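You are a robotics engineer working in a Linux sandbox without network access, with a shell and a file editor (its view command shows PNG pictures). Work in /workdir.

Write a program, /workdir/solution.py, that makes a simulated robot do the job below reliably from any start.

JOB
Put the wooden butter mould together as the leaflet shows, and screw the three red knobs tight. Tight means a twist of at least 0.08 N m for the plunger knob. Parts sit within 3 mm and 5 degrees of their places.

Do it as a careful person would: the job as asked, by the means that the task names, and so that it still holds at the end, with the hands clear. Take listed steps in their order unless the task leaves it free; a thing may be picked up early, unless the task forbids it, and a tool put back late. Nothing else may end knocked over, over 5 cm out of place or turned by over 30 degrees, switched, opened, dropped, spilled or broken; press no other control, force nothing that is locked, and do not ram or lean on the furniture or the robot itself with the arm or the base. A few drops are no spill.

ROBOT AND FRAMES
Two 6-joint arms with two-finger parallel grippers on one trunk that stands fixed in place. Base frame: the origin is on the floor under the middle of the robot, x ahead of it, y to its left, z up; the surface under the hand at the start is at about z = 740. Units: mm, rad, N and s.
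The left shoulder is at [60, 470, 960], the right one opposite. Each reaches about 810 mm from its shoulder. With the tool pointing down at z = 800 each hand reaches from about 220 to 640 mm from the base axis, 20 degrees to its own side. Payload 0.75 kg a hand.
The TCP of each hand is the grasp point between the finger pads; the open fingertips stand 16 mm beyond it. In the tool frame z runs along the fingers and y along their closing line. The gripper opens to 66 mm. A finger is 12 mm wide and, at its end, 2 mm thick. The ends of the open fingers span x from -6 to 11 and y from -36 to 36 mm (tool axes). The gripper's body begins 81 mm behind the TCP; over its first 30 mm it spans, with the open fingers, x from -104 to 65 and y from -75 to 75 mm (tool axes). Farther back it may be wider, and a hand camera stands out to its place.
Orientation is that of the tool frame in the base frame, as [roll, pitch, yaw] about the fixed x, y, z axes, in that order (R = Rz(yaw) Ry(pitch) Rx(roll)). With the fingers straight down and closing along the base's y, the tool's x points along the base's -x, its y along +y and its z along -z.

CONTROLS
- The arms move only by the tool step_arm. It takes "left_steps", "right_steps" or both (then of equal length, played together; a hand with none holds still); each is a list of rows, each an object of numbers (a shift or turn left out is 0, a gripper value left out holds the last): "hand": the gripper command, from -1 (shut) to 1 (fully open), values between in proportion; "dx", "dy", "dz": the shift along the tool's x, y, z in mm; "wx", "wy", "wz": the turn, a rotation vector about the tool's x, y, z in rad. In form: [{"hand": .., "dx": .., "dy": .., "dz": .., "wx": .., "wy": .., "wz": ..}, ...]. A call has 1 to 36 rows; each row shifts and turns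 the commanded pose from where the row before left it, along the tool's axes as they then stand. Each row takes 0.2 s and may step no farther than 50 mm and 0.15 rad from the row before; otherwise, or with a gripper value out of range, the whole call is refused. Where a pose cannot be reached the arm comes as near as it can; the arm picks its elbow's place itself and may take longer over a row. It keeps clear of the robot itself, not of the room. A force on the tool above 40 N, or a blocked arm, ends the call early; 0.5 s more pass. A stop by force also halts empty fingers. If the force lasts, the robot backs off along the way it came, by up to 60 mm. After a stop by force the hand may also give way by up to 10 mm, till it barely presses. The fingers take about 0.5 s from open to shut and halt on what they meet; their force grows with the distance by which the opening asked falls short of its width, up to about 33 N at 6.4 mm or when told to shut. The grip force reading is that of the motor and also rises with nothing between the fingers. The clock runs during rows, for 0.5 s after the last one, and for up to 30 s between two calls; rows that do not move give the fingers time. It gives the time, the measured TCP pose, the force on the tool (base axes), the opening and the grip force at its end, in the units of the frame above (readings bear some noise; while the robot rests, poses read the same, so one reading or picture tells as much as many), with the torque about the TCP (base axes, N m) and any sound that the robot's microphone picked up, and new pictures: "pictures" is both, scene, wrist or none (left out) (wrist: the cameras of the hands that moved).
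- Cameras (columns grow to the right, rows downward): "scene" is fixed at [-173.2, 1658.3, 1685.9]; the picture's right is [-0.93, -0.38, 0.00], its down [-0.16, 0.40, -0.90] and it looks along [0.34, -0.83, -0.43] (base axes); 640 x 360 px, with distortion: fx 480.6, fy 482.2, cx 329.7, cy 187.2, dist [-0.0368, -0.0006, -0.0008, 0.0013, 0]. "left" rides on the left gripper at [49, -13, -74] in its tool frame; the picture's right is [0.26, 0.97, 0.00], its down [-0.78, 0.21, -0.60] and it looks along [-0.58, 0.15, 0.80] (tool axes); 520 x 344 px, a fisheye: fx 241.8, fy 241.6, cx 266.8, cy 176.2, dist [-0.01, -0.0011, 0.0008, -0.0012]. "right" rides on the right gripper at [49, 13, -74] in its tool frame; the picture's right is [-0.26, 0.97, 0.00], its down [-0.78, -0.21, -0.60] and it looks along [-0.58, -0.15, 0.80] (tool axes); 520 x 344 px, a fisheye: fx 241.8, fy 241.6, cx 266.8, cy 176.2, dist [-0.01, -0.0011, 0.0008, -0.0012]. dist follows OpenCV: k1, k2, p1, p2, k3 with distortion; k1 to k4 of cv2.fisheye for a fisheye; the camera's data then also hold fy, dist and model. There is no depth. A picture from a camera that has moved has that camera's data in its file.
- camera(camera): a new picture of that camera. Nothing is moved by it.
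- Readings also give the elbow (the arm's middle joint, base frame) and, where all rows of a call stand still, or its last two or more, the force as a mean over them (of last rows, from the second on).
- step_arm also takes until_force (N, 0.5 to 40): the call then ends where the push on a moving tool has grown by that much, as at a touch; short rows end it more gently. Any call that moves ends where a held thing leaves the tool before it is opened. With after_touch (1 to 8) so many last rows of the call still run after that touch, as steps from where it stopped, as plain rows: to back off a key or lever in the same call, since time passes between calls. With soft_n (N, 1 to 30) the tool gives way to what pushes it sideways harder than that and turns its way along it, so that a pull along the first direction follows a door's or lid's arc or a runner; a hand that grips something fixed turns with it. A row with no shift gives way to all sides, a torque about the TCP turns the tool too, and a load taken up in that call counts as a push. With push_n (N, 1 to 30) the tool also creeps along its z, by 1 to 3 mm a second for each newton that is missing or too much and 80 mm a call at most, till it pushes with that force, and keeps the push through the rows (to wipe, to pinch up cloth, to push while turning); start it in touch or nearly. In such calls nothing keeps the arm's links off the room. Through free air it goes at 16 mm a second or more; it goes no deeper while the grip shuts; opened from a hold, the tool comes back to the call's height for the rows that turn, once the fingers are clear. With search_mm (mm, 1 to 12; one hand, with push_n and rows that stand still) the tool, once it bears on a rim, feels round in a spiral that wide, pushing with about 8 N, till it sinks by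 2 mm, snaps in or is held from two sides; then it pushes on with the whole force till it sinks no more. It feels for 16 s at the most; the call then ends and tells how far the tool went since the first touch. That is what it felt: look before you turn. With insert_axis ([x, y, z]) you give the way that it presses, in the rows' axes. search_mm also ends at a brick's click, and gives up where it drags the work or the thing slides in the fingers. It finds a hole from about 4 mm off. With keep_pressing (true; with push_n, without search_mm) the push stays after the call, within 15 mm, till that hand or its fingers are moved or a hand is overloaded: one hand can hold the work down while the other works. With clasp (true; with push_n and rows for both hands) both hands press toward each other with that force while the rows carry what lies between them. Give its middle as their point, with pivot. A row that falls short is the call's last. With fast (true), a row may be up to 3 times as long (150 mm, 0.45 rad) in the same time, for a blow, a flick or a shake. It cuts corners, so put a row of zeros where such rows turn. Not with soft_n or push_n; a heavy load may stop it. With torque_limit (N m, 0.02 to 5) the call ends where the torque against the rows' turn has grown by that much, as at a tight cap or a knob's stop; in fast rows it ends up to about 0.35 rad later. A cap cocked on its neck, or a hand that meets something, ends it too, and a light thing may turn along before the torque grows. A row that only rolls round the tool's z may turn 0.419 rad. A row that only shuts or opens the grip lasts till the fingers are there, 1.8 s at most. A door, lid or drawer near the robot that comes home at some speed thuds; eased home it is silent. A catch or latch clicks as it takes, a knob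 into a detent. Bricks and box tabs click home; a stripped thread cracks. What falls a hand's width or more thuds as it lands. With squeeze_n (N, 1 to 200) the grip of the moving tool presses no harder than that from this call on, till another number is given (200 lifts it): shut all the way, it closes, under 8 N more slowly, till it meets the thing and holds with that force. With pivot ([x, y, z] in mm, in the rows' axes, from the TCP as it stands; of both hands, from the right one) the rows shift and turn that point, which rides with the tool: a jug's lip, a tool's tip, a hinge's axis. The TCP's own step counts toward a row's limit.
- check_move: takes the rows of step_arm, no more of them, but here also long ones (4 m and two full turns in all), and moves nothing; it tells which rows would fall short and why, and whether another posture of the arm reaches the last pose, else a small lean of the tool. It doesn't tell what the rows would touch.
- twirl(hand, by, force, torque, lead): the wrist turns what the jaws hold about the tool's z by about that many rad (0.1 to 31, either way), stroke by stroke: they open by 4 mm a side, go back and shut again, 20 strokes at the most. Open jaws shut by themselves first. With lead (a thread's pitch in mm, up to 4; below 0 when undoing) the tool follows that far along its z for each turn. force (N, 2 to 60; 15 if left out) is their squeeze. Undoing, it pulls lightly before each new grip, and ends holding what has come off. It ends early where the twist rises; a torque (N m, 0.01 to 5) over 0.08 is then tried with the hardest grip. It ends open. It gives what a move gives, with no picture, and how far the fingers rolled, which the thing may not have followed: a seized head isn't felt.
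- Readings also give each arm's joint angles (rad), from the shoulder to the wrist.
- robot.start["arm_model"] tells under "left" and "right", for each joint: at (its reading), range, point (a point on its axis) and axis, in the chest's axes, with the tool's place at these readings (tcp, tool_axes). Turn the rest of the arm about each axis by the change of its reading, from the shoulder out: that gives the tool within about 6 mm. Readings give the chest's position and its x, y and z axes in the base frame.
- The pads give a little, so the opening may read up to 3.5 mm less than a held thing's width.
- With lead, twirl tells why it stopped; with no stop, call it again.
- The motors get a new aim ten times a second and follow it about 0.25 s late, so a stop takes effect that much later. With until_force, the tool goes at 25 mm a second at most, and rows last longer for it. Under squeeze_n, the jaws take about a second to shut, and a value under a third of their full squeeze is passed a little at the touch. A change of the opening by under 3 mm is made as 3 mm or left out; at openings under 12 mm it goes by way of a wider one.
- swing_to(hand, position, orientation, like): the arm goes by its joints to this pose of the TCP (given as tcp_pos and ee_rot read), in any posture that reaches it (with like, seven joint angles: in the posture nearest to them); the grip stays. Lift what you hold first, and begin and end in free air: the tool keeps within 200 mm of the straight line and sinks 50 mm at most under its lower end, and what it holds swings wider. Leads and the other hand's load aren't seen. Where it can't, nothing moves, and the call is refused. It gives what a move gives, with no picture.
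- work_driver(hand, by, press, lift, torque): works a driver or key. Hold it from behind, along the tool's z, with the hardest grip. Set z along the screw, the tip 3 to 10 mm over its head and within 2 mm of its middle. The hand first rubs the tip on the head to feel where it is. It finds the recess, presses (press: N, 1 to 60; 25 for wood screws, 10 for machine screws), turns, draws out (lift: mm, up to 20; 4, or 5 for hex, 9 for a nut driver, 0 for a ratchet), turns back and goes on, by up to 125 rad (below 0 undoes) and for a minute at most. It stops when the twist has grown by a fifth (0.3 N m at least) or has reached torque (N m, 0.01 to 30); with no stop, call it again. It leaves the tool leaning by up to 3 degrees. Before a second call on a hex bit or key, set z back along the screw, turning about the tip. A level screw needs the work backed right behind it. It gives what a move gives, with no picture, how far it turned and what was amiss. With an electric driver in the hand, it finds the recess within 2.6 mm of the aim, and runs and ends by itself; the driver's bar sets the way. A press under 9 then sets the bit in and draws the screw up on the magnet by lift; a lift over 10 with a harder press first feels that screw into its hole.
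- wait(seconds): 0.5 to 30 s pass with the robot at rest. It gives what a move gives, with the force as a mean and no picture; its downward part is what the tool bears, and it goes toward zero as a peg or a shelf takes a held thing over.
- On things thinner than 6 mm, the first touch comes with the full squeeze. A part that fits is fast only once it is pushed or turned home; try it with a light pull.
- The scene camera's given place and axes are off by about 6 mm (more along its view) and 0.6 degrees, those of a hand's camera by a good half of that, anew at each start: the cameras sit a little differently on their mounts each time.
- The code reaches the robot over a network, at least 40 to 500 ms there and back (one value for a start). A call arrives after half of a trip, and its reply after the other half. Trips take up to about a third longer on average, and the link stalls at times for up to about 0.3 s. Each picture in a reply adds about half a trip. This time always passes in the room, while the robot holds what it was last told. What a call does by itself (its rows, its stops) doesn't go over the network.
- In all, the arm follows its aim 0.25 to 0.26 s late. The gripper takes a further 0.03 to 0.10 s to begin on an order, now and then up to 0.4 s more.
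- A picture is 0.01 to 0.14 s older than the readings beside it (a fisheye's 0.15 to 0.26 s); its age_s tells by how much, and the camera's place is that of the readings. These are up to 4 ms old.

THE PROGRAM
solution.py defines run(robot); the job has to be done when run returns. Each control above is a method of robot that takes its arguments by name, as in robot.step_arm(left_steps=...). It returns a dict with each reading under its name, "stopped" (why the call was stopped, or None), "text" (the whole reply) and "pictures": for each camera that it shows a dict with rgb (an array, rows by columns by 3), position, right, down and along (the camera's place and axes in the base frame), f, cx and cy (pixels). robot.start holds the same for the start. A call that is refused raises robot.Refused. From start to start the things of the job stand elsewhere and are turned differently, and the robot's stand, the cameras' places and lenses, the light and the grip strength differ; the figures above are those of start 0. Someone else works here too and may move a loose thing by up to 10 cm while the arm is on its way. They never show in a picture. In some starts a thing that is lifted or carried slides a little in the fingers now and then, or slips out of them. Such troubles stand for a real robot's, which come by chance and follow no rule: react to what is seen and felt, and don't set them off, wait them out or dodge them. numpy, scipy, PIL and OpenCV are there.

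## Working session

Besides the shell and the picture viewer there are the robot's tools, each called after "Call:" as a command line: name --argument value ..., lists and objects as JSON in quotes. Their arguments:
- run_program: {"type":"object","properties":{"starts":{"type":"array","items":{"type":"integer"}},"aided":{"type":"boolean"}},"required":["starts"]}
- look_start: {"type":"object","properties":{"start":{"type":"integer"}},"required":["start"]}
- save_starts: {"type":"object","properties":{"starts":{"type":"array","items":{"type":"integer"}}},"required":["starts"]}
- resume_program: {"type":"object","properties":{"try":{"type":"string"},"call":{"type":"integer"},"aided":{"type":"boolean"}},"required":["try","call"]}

Start 0 reads:
time: 0.0
left_tcp_pos: [343.0, 85.1, 1008.1]
left_ee_rot: [3.131, -0.009, -3.142]
left_ft_force: [0.8, -0.6, 0.6]
left_ft_torque: [0.0, -0.02, 0.0]
left_opening: 66.0
left_grasp_force: 0.1
left_joint angles: [0.935, 0.435, 0.0, 1.133, 0.002, 1.587, 0.935]
left_elbow: [167.0, 325.0, 1207.1]
right_tcp_pos: [376.4, -262.4, 1042.3]
right_ee_rot: [-3.133, -0.012, -3.14]
right_ft_force: [0.5, 0.1, 0.6]
right_ft_torque: [-0.01, -0.04, -0.03]
right_opening: 66.0
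right_grasp_force: 0.0
right_joint angles: [0.581, 0.075, 0.0, 1.538, 0.0, 1.545, 0.578]
right_elbow: [128.1, -425.0, 1255.1]
chest position: [0.1, 0.1, 960.1]
chest axes: [[1.0, -0.0002, 0.0], [0.0002, 1.0, 0.0], [0.0, 0.0, 1.0]]
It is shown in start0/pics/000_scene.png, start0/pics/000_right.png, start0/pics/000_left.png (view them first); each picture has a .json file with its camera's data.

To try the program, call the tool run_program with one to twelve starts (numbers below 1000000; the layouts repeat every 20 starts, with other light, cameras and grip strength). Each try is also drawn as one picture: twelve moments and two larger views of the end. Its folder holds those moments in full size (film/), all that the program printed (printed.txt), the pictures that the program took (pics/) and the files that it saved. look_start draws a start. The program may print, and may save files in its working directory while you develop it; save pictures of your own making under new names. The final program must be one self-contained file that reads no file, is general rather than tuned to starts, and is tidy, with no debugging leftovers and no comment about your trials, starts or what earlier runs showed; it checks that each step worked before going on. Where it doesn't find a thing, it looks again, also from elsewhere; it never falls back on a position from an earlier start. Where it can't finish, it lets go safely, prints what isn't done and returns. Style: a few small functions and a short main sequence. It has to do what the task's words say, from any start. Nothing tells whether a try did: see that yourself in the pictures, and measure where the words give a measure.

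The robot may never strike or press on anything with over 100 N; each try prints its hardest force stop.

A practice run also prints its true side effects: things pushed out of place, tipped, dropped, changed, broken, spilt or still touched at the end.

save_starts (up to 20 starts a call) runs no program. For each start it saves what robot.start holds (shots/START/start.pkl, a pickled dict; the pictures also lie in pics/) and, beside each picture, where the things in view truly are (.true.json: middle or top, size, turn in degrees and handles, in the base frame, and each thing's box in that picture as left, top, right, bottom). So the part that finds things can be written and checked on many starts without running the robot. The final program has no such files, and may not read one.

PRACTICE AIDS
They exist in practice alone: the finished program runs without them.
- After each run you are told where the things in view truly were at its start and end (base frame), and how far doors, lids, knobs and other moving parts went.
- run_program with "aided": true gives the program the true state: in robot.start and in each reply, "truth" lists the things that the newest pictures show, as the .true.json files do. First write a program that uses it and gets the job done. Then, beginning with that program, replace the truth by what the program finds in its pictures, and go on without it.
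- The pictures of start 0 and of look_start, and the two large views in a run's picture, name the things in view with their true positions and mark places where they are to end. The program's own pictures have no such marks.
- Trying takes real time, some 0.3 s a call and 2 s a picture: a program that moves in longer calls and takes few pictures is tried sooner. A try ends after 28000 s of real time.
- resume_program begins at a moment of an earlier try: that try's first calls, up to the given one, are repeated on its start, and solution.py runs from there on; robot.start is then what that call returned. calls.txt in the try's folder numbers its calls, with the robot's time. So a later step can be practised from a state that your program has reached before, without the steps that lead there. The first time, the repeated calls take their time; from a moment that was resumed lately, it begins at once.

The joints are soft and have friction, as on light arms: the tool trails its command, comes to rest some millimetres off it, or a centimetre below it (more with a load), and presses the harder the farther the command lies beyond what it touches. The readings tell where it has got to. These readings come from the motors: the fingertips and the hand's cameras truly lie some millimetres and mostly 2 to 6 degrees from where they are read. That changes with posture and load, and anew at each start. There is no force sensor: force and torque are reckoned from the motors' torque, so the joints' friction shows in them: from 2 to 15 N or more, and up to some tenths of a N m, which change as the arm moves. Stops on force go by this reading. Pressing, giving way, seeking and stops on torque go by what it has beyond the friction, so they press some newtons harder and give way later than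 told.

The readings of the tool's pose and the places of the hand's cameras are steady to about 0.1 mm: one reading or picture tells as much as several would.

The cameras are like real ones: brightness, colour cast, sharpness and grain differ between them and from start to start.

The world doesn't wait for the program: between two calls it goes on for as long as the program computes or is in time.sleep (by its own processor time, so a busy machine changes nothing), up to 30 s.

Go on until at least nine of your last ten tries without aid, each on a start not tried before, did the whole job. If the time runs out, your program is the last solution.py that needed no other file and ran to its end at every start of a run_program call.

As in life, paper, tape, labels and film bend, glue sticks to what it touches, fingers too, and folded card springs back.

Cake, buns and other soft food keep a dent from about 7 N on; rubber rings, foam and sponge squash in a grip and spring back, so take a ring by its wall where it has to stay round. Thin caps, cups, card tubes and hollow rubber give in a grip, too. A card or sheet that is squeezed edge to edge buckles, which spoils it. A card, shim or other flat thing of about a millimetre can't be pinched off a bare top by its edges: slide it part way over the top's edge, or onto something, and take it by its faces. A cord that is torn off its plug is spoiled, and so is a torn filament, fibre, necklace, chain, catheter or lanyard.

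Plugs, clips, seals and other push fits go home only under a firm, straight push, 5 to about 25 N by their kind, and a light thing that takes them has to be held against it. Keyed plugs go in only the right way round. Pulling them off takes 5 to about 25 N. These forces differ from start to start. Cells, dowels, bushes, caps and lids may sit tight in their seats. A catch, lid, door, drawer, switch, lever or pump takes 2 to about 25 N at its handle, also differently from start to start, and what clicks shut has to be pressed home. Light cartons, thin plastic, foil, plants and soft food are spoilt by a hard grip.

```bash
cd /workdir; ls -laR . | head -50; cat start0/pics/*.json; nproc; python3 -c "import cv2, numpy, scipy; print(cv2.__version__, numpy.__version__, scipy.__version__)"
```

```text
.:
total 16
drwxr-xr-x  4 agent agent 4096 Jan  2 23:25 .
drwxr-xr-x 22 root  root  4096 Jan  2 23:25 ..
drwxr-xr-x  2 agent agent 4096 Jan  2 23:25 pics
drwxr-xr-x  3 agent agent 4096 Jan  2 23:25 start0

./pics:
total 8
drwxr-xr-x 2 agent agent 4096 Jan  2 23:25 .
drwxr-xr-x 4 agent agent 4096 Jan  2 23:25 ..

./start0:
total 12
drwxr-xr-x 3 agent agent 4096 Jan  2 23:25 .
drwxr-xr-x 4 agent agent 4096 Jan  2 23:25 ..
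drwxr-xr-x 2 agent agent 4096 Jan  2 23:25 pics

./start0/pics:
total 872
drwxr-xr-x 2 agent agent   4096 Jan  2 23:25 .
drwxr-xr-x 3 agent agent   4096 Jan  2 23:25 ..
-rw-r--r-- 1 agent agent    271 Jan  1  1970 000_left.json
-rw-r--r-- 1 agent agent 249182 Jan  1  1970 000_left.png
-rw-r--r-- 1 agent agent    275 Jan  1  1970 000_right.json
-rw-r--r-- 1 agent agent 261081 Jan  1  1970 000_right.png
-rw-r--r-- 1 agent agent    277 Jan  1  1970 000_scene.json
-rw-r--r-- 1 agent agent 358631 Jan  1  1970 000_scene.png
{"position": [294.7, 71.4, 1083.5], "right": [-0.2559, 0.9666, 0.0125], "down": [0.7809, 0.1991, 0.5922], "along": [0.5699, 0.1612, -0.8057], "f": 241.8, "cx": 266.8, "cy": 176.2, "fy": 241.6, "dist": [-0.01, -0.0011, 0.0008, -0.0012], "model": "fisheye", "age_s": 0.184}{"position": [328.9, -249.7, 1116.6], "right": [0.2539, 0.9672, -0.0104], "down": [0.7832, -0.1992, 0.5889], "along": [0.5675, -0.1576, -0.8082], "f": 241.8, "cx": 266.8, "cy": 176.2, "fy": 241.6, "dist": [-0.01, -0.0011, 0.0008, -0.0012], "model": "fisheye", "age_s": 0.228}{"position": [-173.2, 1658.3, 1685.9], "right": [-0.926, -0.3775, 0.0], "down": [-0.1634, 0.4009, -0.9014], "along": [0.3402, -0.8347, -0.433], "f": 480.6, "cx": 329.7, "cy": 187.2, "fy": 482.2, "dist": [-0.0368, -0.0006, -0.0008, 0.0013, 0], "model": "radial", "age_s": 0.121}2
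4.12.0 2.3.5 1.16.1
```

View /workdir/start0/pics/000_scene.png

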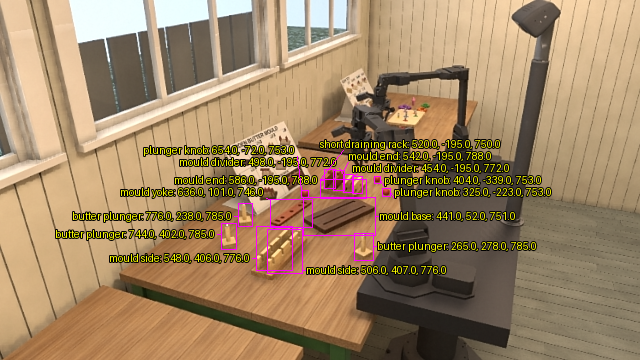

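View /workdir/start0/pics/000_right.png

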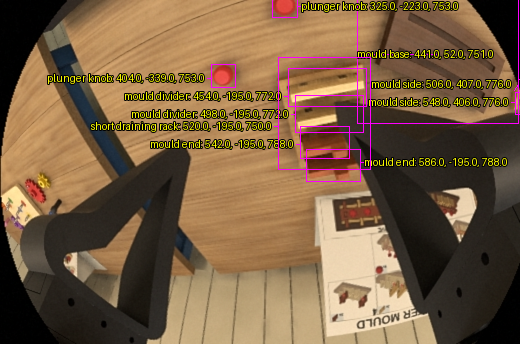

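View /workdir/start0/pics/000_left.png

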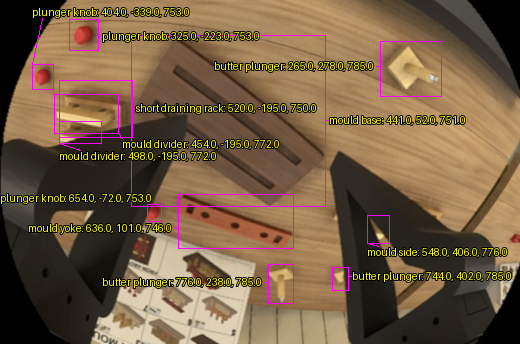

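Call:
save_starts --starts '[0,1,2,3,4,5,6,7,8,9,10,11,12,13,14,15,16,17,18,19]'

```text
shots/0: start.pkl, pics/000_scene.true.json, pics/000_right.true.json, pics/000_left.true.json
shots/1: start.pkl, pics/000_scene.true.json, pics/000_right.true.json, pics/000_left.true.json
shots/2: start.pkl, pics/000_scene.true.json, pics/000_right.true.json, pics/000_left.true.json
shots/3: start.pkl, pics/000_scene.true.json, pics/000_right.true.json, pics/000_left.true.json
shots/4: start.pkl, pics/000_scene.true.json, pics/000_right.true.json, pics/000_left.true.json
shots/5: start.pkl, pics/000_scene.true.json, pics/000_right.true.json, pics/000_left.true.json
shots/6: start.pkl, pics/000_scene.true.json, pics/000_right.true.json, pics/000_left.true.json
shots/7: start.pkl, pics/000_scene.true.json, pics/000_right.true.json, pics/000_left.true.json
shots/8: start.pkl, pics/000_scene.true.json, pics/000_right.true.json, pics/000_left.true.json
shots/9: start.pkl, pics/000_scene.true.json, pics/000_right.true.json, pics/000_left.true.json
shots/10: start.pkl, pics/000_scene.true.json, pics/000_right.true.json, pics/000_left.true.json
shots/11: start.pkl, pics/000_scene.true.json, pics/000_right.true.json, pics/000_left.true.json
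shots/12: start.pkl, pics/000_scene.true.json, pics/000_right.true.json, pics/000_left.true.json
shots/13: start.pkl, pics/000_scene.true.json, pics/000_right.true.json, pics/000_left.true.json
shots/14: start.pkl, pics/000_scene.true.json, pics/000_right.true.json, pics/000_left.true.json
shots/15: start.pkl, pics/000_scene.true.json, pics/000_right.true.json, pics/000_left.true.json
shots/16: start.pkl, pics/000_scene.true.json, pics/000_right.true.json, pics/000_left.true.json
shots/17: start.pkl, pics/000_scene.true.json, pics/000_right.true.json, pics/000_left.true.json
shots/18: start.pkl, pics/000_scene.true.json, pics/000_right.true.json, pics/000_left.true.json
shots/19: start.pkl, pics/000_scene.true.json, pics/000_right.true.json, pics/000_left.true.json
```

Call:
look_start --start 1

```text
time: 0.0
left_tcp_pos: [341.6, 92.7, 990.8]
left_ee_rot: [3.131, -0.007, 3.14]
left_ft_force: [-0.1, 0.3, -0.3]
left_ft_torque: [-0.02, -0.03, -0.05]
left_opening: 65.9
left_grasp_force: 0.0
left_joint angles: [0.93, 0.408, 0.0, 1.232, 0.0, 1.513, 0.929]
left_elbow: [163.9, 329.9, 1212.1]
right_tcp_pos: [302.3, -742.1, 1036.4]
right_ee_rot: [3.116, -0.025, 3.14]
right_ft_force: [-0.4, 0.5, 0.3]
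right_ft_torque: [0.04, 0.04, 0.0]
right_opening: 65.9
right_grasp_force: 0.0
right_joint angles: [-0.841, 0.044, 0.0, 1.599, -0.002, 1.536, -0.841]
right_elbow: [108.1, -524.2, 1256.8]
chest position: [-0.2, -0.0, 959.9]
chest axes: [[1.0, -0.0002, 0.0], [0.0002, 1.0, 0.0], [0.0, 0.0, 1.0]]
pictures: runs/002_start1/pics/000_scene.png, runs/002_start1/pics/000_right.png, runs/002_start1/pics/000_left.png
```

```bash
cd /workdir; ls shots/0 shots/0/pics; cat shots/0/pics/000_scene.true.json; echo; python3 -c "
import pickle
d=pickle.load(open('shots/0/start.pkl','rb'))
for k,v in d.items():
    if k=='pictures':
        for c,p in v.items(): print(c,{a:(b.shape if hasattr(b,'shape') else b) for a,b in p.items()})
    else: print(k,v)
"
```

```text
shots/0:
pics
start.pkl

shots/0/pics:
000_left.json
000_left.png
000_left.true.json
000_right.json
000_right.png
000_right.true.json
000_scene.json
000_scene.png
000_scene.true.json
{"time_s": 0.0, "things": [{"name": "mould base", "centre": [441.0, 52.0, 751.0], "size": [280.0, 130.0, 23.0], "yaw": -115.0, "tilt": 0, "foot_top_z": [740.0, 763.0], "box": [303, 197, 375, 235]}, {"name": "mould side", "centre": [506.0, 407.0, 776.0], "size": [230.0, 12.0, 56.0], "yaw": -92.0, "tilt": 0, "foot_top_z": [748.0, 804.0], "box": [267, 229, 302, 273]}, {"name": "mould side", "centre": [548.0, 406.0, 776.0], "size": [230.0, 12.0, 56.0], "yaw": -92.0, "tilt": 0, "foot_top_z": [748.0, 804.0], "box": [256, 226, 292, 270]}, {"name": "mould divider", "centre": [454.0, -195.0, 772.0], "size": [106.0, 12.0, 49.0], "yaw": -90.0, "tilt": 0, "foot_top_z": [748.0, 797.0], "box": [352, 176, 362, 193]}, {"name": "mould divider", "centre": [498.0, -195.0, 772.0], "size": [106.0, 12.0, 49.0], "yaw": -90.0, "tilt": 0, "foot_top_z": [748.0, 797.0], "box":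 [343, 174, 353, 192]}, {"name": "mould end", "centre": [542.0, -195.0, 788.0], "size": [106.0, 12.0, 81.0], "yaw": -90.0, "tilt": 0, "foot_top_z": [748.0, 829.0], "box": [333, 170, 344, 190]}, {"name": "mould end", "centre": [586.0, -195.0, 788.0], "size": [106.0, 12.0, 81.0], "yaw": -90.0, "tilt": 0, "foot_top_z": [748.0, 829.0], "box": [324, 169, 335, 188]}, {"name": "butter plunger", "centre": [776.0, 238.0, 785.0], "size": [48.0, 48.0, 89.0], "yaw": 130.0, "tilt": 0, "foot_top_z": [740.0, 829.0], "box": [238, 203, 252, 226]}, {"name": "butter plunger", "centre": [744.0, 402.0, 785.0], "size": [48.0, 48.0, 89.0], "yaw": 43.0, "tilt": 0, "foot_top_z": [740.0, 829.0], "box": [221, 223, 236, 249]}, {"name": "butter plunger", "centre": [265.0, 278.0, 785.0], "size": [48.0, 48.0, 89.0], "yaw": 157.0, "tilt": 0, "foot_top_z": [740.0, 829.0], "box": [354, 233, 373, 260]}, {"name": "mould yoke", "centre": [636.0, 101.0, 746.0], "size": [230.0, 44.0, 12.0], "yaw": 80.0, "tilt": 0, "foot_top_z": [740.0, 752.0], "box": [270, 199, 312, 227]}, {"name": "plunger knob", "centre": [325.0, -223.0, 753.0], "size": [32.0, 32.0, 26.0], "yaw": 53.0, "tilt": 0, "foot_top_z": [740.0, 766.0], "box": [382, 188, 390, 196]}, {"name": "plunger knob", "centre": [404.0, -339.0, 753.0], "size": [32.0, 32.0, 26.0], "yaw": 37.0, "tilt": 0, "foot_top_z": [740.0, 766.0], "box": [374, 176, 380, 183]}, {"name": "plunger knob", "centre": [654.0, -72.0, 753.0], "size": [32.0, 32.0, 26.0], "yaw": 169.0, "tilt": 0, "foot_top_z": [740.0, 766.0], "box": [301, 190, 308, 197]}, {"name": "short draining rack", "centre": [520.0, -195.0, 750.0], "size": [134.0, 170.0, 20.0], "yaw": -90.0, "tilt": 0, "foot_top_z": [740.0, 760.0], "box": [320, 179, 366, 198]}]}
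stopped None
text time: 0.0
left_tcp_pos: [343.0, 85.1, 1008.1]
left_ee_rot: [3.131, -0.009, -3.142]
left_ft_force: [0.8, -0.6, 0.6]
left_ft_torque: [0.0, -0.02, 0.0]
left_opening: 66.0
left_grasp_force: 0.1
left_joint angles: [0.935, 0.435, 0.0, 1.133, 0.002, 1.587, 0.935]
left_elbow: [167.0, 325.0, 1207.1]
right_tcp_pos: [376.4, -262.4, 1042.3]
right_ee_rot: [-3.133, -0.012, -3.14]
right_ft_force: [0.5, 0.1, 0.6]
right_ft_torque: [-0.01, -0.04, -0.03]
right_opening: 66.0
right_grasp_force: 0.0
right_joint angles: [0.581, 0.075, 0.0, 1.538, 0.0, 1.545, 0.578]
right_elbow: [128.1, -425.0, 1255.1]
chest position: [0.1, 0.1, 960.1]
chest axes: [[1.0, -0.0002, 0.0], [0.0002, 1.0, 0.0], [0.0, 0.0, 1.0]]
time 0.0
left_tcp_pos [343.0, 85.1, 1008.1]
left_ee_rot [3.131, -0.009, -3.142]
left_ft_force [0.8, -0.6, 0.6]
left_ft_torque [0.0, -0.02, 0.0]
left_opening 66.0
left_grasp_force 0.1
left_joint angles [0.935, 0.435, 0.0, 1.133, 0.002, 1.587, 0.935]
left_elbow [167.0, 325.0, 1207.1]
right_tcp_pos [376.4, -262.4, 1042.3]
right_ee_rot [-3.133, -0.012, -3.14]
right_ft_force [0.5, 0.1, 0.6]
right_ft_torque [-0.01, -0.04, -0.03]
right_opening 66.0
right_grasp_force 0.0
right_joint angles [0.581, 0.075, 0.0, 1.538, 0.0, 1.545, 0.578]
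right_elbow [128.1, -425.0, 1255.1]
chest position [0.1, 0.1, 960.1]
chest axes [[1.0, -0.0002, 0.0], [0.0002, 1.0, 0.0], [0.0, 0.0, 1.0]]
scene {'position': (3,), 'right': (3,), 'down': (3,), 'along': (3,), 'f': 480.6, 'cx': 329.7, 'cy': 187.2, 'fy': 482.2, 'dist': (5,), 'model': 'radial', 'age_s': 0.121, 'rgb': (360, 640, 3)}
right {'position': (3,), 'right': (3,), 'down': (3,), 'along': (3,), 'f': 241.8, 'cx': 266.8, 'cy': 176.2, 'fy': 241.6, 'dist': (4,), 'model': 'fisheye', 'age_s': 0.228, 'rgb': (344, 520, 3)}
left {'position': (3,), 'right': (3,), 'down': (3,), 'along': (3,), 'f': 241.8, 'cx': 266.8, 'cy': 176.2, 'fy': 241.6, 'dist': (4,), 'model': 'fisheye', 'age_s': 0.184, 'rgb': (344, 520, 3)}
arm_model {'left': {'at': [0.93619, 0.43476, 0.0, 1.13342, 0.00157, 1.58668, 0.93532], 'range': [[-3.05433, 3.05433], [-1.81514, 1.22173], [0.0, 0.0], [0.03491, 3.10669], [-3.05433, 3.05433], [-1.8326, 2.19911], [-3.05433, 3.05433]], 'point': [[60.0, 470.0, -48.0], [60.0, 470.0, 0.0], [60.0, 470.0, 0.0], [167.0, 324.7, 247.0], [285.5, 163.7, 247.5], [344.8, 83.2, 247.8], [343.9, 84.2, 143.0]], 'axis': [[0.0, 0.0, -1.0], [0.8053, 0.5929, 0.0], [0.0, 0.0, 0.0], [0.8053, 0.5929, 0.0], [-0.5929, 0.8053, -0.0026], [0.8053, 0.5929, -0.0016], [0.0092, -0.0098, 0.9999]], 'slides': [False, False, False, False, False, False, False], 'tcp': [343.1, 85.1, 48.0], 'tool_axes': [[-1.0, 0.0, 0.0084], [0.0001, 1.0, 0.0098], [-0.0084, 0.0098, -0.9999]]}, 'right': {'at': [0.58067, 0.07522, 0.0, 1.53781, -0.00017, 1.54374, 0.5777], 'range': [[-3.05433, 3.05433], [-1.81514, 1.22173], [0.0, 0.0], [0.03491, 3.10669], [-3.05433, 3.05433], [-1.8326, 2.19911], [-3.05433, 3.05433]], 'point': [[60.0, -470.0, -48.1], [60.0, -470.0, 0.0], [60.0, -470.0, 0.0], [128.5, -425.1, 294.7], [295.6, -315.4, 286.2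], [379.1, -260.6, 282.0], [377.8, -261.5, 177.3]], 'axis': [[0.0, 0.0, 1.0], [-0.5485, 0.8361, 0.0], [0.0, 0.0, 0.0], [-0.5485, 0.8361, 0.0], [0.8354, 0.5481, -0.0423], [-0.5486, 0.8361, -0.0002], [-0.0126, -0.0086, -0.9999]], 'slides': [False, False, False, False, False, False, False], 'tcp': [376.7, -262.4, 82.3], 'tool_axes': [[-0.9999, -0.0021, 0.0119], [-0.0022, 1.0, -0.0085], [-0.0118, -0.0086, -0.9999]]}}
```

View /workdir/runs/002_start1/pics/000_scene.png

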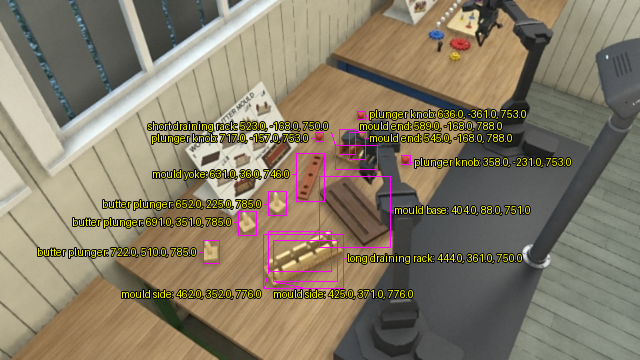

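```bash
cd /workdir; mkdir -p dev; cat > dev/lay.py <<'E'
import json,pickle,numpy as np,cv2
ims=[]
for s in range(20):
    T={}
    for c in ['scene','left','right']:
        for t in json.load(open(f'shots/{s}/pics/000_{c}.true.json'))['things']:
            T[(t['name'],tuple(t['centre']))]=t
    d=pickle.load(open(f'shots/{s}/start.pkl','rb'))
    print(s,'L',d['left_tcp_pos'],'R',d['right_tcp_pos'],'cam',d['pictures']['scene']['position'], len(T))
    im=np.full((330,480,3),255,np.uint8)
    P=lambda x,y:(int(240-y/3),int(330-x/3))
    for k,t in sorted(T.items()):
        a=np.radians(t['yaw']);R=np.array([[np.cos(a),-np.sin(a)],[np.sin(a),np.cos(a)]])
        pts=[P(*(np.array(t['centre'][:2])+R@(np.array(t['size'][:2])*q/2))) for q in [(1,1),(1,-1),(-1,-1),(-1,1)]]
        col={'mould base':(0,60,120),'mould side':(0,180,180),'mould divider':(0,200,0),'mould end':(0,0,150),'butter plunger':(200,100,0),'mould yoke':(150,0,150),'plunger knob':(0,0,255)}.get(t['name'],(100,100,100))
        cv2.polylines(im,[np.array(pts)],True,col,1)
        cv2.line(im,P(*t['centre'][:2]),P(*(np.array(t['centre'][:2])+R[:,0]*t['size'][0]/2)),col,1)
    for sy in (470,-470):
        cv2.circle(im,P(60,sy),3,(0,0,0),-1); cv2.circle(im,P(60,sy),200,(200,200,200),1)
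    cv2.putText(im,str(s),(5,20),0,0.7,(0,0,0))
    cv2.rectangle(im,(0,0),(479,329),(0,0,0))
    ims.append(im)
    names={}
    for k,t in sorted(T.items()): names.setdefault(t['name'],[]).append(t)
    print('   ',{n:(len(v),v[0]['size'],v[0]['foot_top_z']) for n,v in names.items()} if s<3 else {n[-6:]:(len(v),*map(int,v[0]['size']),int(v[0]['foot_top_z'][0])) for n,v in names.items()})
cv2.imwrite('dev/lay.png',np.vstack([np.hstack(ims[i*4:i*4+4]) for i in range(5)]))
ims=[cv2.imread(f'shots/{s}/pics/000_scene.png') for s in range(12)]
cv2.imwrite('dev/scenes.png',np.vstack([np.hstack(ims[i*3:i*3+3]) for i in range(4)]))
E
python3 dev/lay.py
```

```text
0 L [343.0, 85.1, 1008.1] R [376.4, -262.4, 1042.3] cam [-173.2 1658.3 1685.9] 15
    {'butter plunger': (3, [48.0, 48.0, 89.0], [740.0, 829.0]), 'mould base': (1, [280.0, 130.0, 23.0], [740.0, 763.0]), 'mould divider': (2, [106.0, 12.0, 49.0], [748.0, 797.0]), 'mould end': (2, [106.0, 12.0, 81.0], [748.0, 829.0]), 'mould side': (2, [230.0, 12.0, 56.0], [748.0, 804.0]), 'mould yoke': (1, [230.0, 44.0, 12.0], [740.0, 752.0]), 'plunger knob': (3, [32.0, 32.0, 26.0], [740.0, 766.0]), 'short draining rack': (1, [134.0, 170.0, 20.0], [740.0, 760.0])}
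1 L [341.6, 92.7, 990.8] R [302.3, -742.1, 1036.4] cam [ -67.2 1027.8 2134.4] 16
    {'butter plunger': (3, [48.0, 48.0, 89.0], [740.0, 829.0]), 'long draining rack': (1, [260.0, 80.0, 20.0], [740.0, 760.0]), 'mould base': (1, [280.0, 130.0, 23.0], [740.0, 763.0]), 'mould divider': (2, [106.0, 12.0, 49.0], [748.0, 797.0]), 'mould end': (2, [106.0, 12.0, 81.0], [748.0, 829.0]), 'mould side': (2, [230.0, 12.0, 56.0], [748.0, 804.0]), 'mould yoke': (1, [230.0, 44.0, 12.0], [740.0, 752.0]), 'plunger knob': (3, [32.0, 32.0, 26.0], [740.0, 766.0]), 'short draining rack': (1, [134.0, 170.0, 20.0], [740.0, 760.0])}
2 L [352.0, 40.0, 955.9] R [361.7, -322.5, 1054.5] cam [ -22.5 1525.2 1607.8] 16
    {'butter plunger': (3, [48.0, 48.0, 89.0], [740.0, 829.0]), 'long draining rack': (1, [260.0, 80.0, 20.0], [740.0, 760.0]), 'mould base': (1, [280.0, 130.0, 23.0], [740.0, 763.0]), 'mould divider': (2, [106.0, 12.0, 49.0], [748.0, 797.0]), 'mould end': (2, [106.0, 12.0, 81.0], [748.0, 829.0]), 'mould side': (2, [230.0, 12.0, 56.0], [748.0, 804.0]), 'mould yoke': (1, [230.0, 44.0, 12.0], [740.0, 752.0]), 'plunger knob': (3, [32.0, 32.0, 26.0], [740.0, 766.0]), 'short draining rack': (1, [134.0, 170.0, 20.0], [740.0, 760.0])}
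3 L [418.9, 259.1, 982.0] R [277.5, -84.7, 1078.3] cam [-536.4 1818.4 1551.8] 16
    {'lunger': (3, 48, 48, 89, 740), 'g rack': (1, 134, 170, 20, 740), 'd base': (1, 280, 130, 23, 740), 'ivider': (2, 106, 12, 49, 748), 'ld end': (2, 106, 12, 81, 748), 'd side': (2, 230, 12, 56, 748), 'd yoke': (1, 230, 44, 12, 740), 'r knob': (3, 32, 32, 26, 740)}
4 L [336.2, 111.5, 1002.1] R [348.5, -231.3, 1087.2] cam [-656.1 1750.  1748.5] 16
    {'lunger': (3, 48, 48, 89, 740), 'g rack': (1, 134, 170, 20, 740), 'd base': (1, 280, 130, 23, 740), 'ivider': (2, 106, 12, 49, 748), 'ld end': (2, 106, 12, 81, 748), 'd side': (2, 230, 12, 56, 748), 'd yoke': (1, 230, 44, 12, 740), 'r knob': (3, 32, 32, 26, 740)}
5 L [338.4, 104.1, 1007.5] R [431.2, -276.3, 1012.8] cam [-598.   984.2 2254.7] 16
    {'lunger': (3, 48, 48, 89, 740), 'g rack': (1, 134, 170, 20, 740), 'd base': (1, 280, 130, 23, 740), 'ivider': (2, 106, 12, 49, 748), 'ld end': (2, 106, 12, 81, 748), 'd side': (2, 230, 12, 56, 748), 'd yoke': (1, 230, 44, 12, 740), 'r knob': (3, 32, 32, 26, 740)}
6 L [351.9, 37.1, 991.1] R [319.5, -309.8, 982.6] cam [-534.5 1042.6 2186.5] 16
    {'lunger': (3, 48, 48, 89, 740), 'g rack': (1, 134, 170, 20, 740), 'd base': (1, 280, 130, 23, 740), 'ivider': (2, 106, 12, 49, 748), 'ld end': (2, 106, 12, 81, 748), 'd side': (2, 230, 12, 56, 748), 'd yoke': (1, 230, 44, 12, 740), 'r knob': (3, 32, 32, 26, 740)}
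7 L [338.4, 105.2, 982.1] R [307.5, -177.1, 1060.5] cam [ -84.9 1344.1 1361.7] 16
    {'lunger': (3, 48, 48, 89, 740), 'g rack': (1, 134, 170, 20, 740), 'd base': (1, 280, 130, 23, 740), 'ivider': (2, 106, 12, 49, 748), 'ld end': (2, 106, 12, 81, 748), 'd side': (2, 230, 12, 56, 748), 'd yoke': (1, 230, 44, 12, 740), 'r knob': (3, 32, 32, 26, 740)}
8 L [283.5, 62.8, 1057.1] R [356.4, -219.1, 1070.7] cam [-327.5 1760.4 1516.8] 15
    {'lunger': (3, 48, 48, 89, 740), 'd base': (1, 280, 130, 23, 740), 'ivider': (2, 106, 12, 49, 748), 'ld end': (2, 106, 12, 81, 748), 'd side': (2, 230, 12, 56, 748), 'd yoke': (1, 230, 44, 12, 740), 'r knob': (3, 32, 32, 26, 740), 'g rack': (1, 134, 170, 20, 740)}
9 L [339.1, 100.2, 993.5] R [405.7, -237.0, 1006.9] cam [-176.8 1267.3 1520.1] 16
    {'lunger': (3, 48, 48, 89, 740), 'g rack': (1, 134, 170, 20, 740), 'd base': (1, 280, 130, 23, 740), 'ivider': (2, 106, 12, 49, 748), 'ld end': (2, 106, 12, 81, 748), 'd side': (2, 230, 12, 56, 748), 'd yoke': (1, 230, 44, 12, 740), 'r knob': (3, 32, 32, 26, 740)}
10 L [340.3, 98.6, 1046.2] R [448.6, -338.9, 1018.8] cam [-809.3  978.6 2136.9] 16
    {'lunger': (3, 48, 48, 89, 740), 'g rack': (1, 134, 170, 20, 740), 'd base': (1, 280, 130, 23, 740), 'ivider': (2, 106, 12, 49, 748), 'ld end': (2, 106, 12, 81, 748), 'd side': (2, 230, 12, 56, 748), 'd yoke': (1, 230, 44, 12, 740), 'r knob': (3, 32, 32, 26, 740)}
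11 L [283.8, 60.3, 1070.8] R [368.9, -268.7, 1049.1] cam [ -30.3 1202.4 1310.7] 16
    {'lunger': (3, 48, 48, 89, 740), 'g rack': (1, 134, 170, 20, 740), 'd base': (1, 280, 130, 23, 740), 'ivider': (2, 106, 12, 49, 748), 'ld end': (2, 106, 12, 81, 748), 'd side': (2, 230, 12, 56, 748), 'd yoke': (1, 230, 44, 12, 740), 'r knob': (3, 32, 32, 26, 740)}
12 L [273.8, 95.5, 1073.9] R [315.4, -162.1, 1079.6] cam [ -68.1  938.5 2153.6] 16
    {'lunger': (3, 48, 48, 89, 740), 'g rack': (1, 134, 170, 20, 740), 'd base': (1, 280, 130, 23, 740), 'ivider': (2, 106, 12, 49, 748), 'ld end': (2, 106, 12, 81, 748), 'd side': (2, 230, 12, 56, 748), 'd yoke': (1, 230, 44, 12, 740), 'r knob': (3, 32, 32, 26, 740)}
13 L [282.1, 67.4, 1055.5] R [417.5, -293.3, 1020.0] cam [-887.9 1138.8 2027. ] 15
    {'lunger': (3, 48, 48, 89, 740), 'd base': (1, 280, 130, 23, 740), 'ivider': (2, 106, 12, 49, 748), 'ld end': (2, 106, 12, 81, 748), 'd side': (2, 230, 12, 56, 748), 'd yoke': (1, 230, 44, 12, 740), 'r knob': (3, 32, 32, 26, 740), 'g rack': (1, 134, 170, 20, 740)}
14 L [345.7, 75.5, 1016.8] R [436.6, -312.9, 988.4] cam [-1210.2  3264.9  1892.4] 15
    {'lunger': (3, 48, 48, 89, 740), 'g rack': (1, 134, 170, 20, 740), 'd base': (1, 280, 130, 23, 740), 'ivider': (2, 106, 12, 49, 748), 'ld end': (2, 106, 12, 81, 748), 'd side': (2, 230, 12, 56, 748), 'd yoke': (1, 230, 44, 12, 740), 'r knob': (2, 32, 32, 26, 740)}
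15 L [366.4, 665.5, 1024.1] R [335.1, -250.4, 1039.8] cam [-188.7 1125.7 2184.2] 16
    {'lunger': (3, 48, 48, 89, 740), 'g rack': (1, 134, 170, 20, 740), 'd base': (1, 280, 130, 23, 740), 'ivider': (2, 106, 12, 49, 748), 'ld end': (2, 106, 12, 81, 748), 'd side': (2, 230, 12, 56, 748), 'd yoke': (1, 230, 44, 12, 740), 'r knob': (3, 32, 32, 26, 740)}
16 L [326.5, 137.7, 1043.1] R [360.5, -212.1, 987.8] cam [-547.6 2641.7 1380.6] 16
    {'lunger': (3, 48, 48, 89, 740), 'g rack': (1, 134, 170, 20, 740), 'd base': (1, 280, 130, 23, 740), 'ivider': (2, 106, 12, 49, 748), 'ld end': (2, 106, 12, 81, 748), 'd side': (2, 230, 12, 56, 748), 'd yoke': (1, 230, 44, 12, 740), 'r knob': (3, 32, 32, 26, 740)}
17 L [342.8, 89.6, 1003.2] R [322.4, -146.6, 1019.3] cam [-243.   971.6 2220.5] 16
    {'lunger': (3, 48, 48, 89, 740), 'g rack': (1, 134, 170, 20, 740), 'd base': (1, 280, 130, 23, 740), 'ivider': (2, 106, 12, 49, 748), 'ld end': (2, 106, 12, 81, 748), 'd side': (2, 230, 12, 56, 748), 'd yoke': (1, 230, 44, 12, 740), 'r knob': (3, 32, 32, 26, 740)}
18 L [273.4, 97.5, 1058.0] R [374.1, -187.9, 1013.0] cam [-395.6 1721.2 1445.4] 15
    {'lunger': (3, 48, 48, 89, 740), 'd base': (1, 280, 130, 23, 740), 'ivider': (2, 106, 12, 49, 748), 'ld end': (2, 106, 12, 81, 748), 'd side': (2, 230, 12, 56, 748), 'd yoke': (1, 230, 44, 12, 740), 'r knob': (3, 32, 32, 26, 740), 'g rack': (1, 134, 170, 20, 740)}
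19 L [331.3, 715.0, 1074.9] R [332.7, -120.9, 1050.2] cam [ 115.2 1464.1 1347. ] 15
    {'lunger': (3, 48, 48, 89, 740), 'd base': (1, 280, 130, 23, 740), 'ivider': (2, 106, 12, 49, 748), 'ld end': (2, 106, 12, 81, 748), 'd side': (2, 230, 12, 56, 748), 'd yoke': (1, 230, 44, 12, 740), 'r knob': (3, 32, 32, 26, 740), 'g rack': (1, 134, 170, 20, 740)}
```

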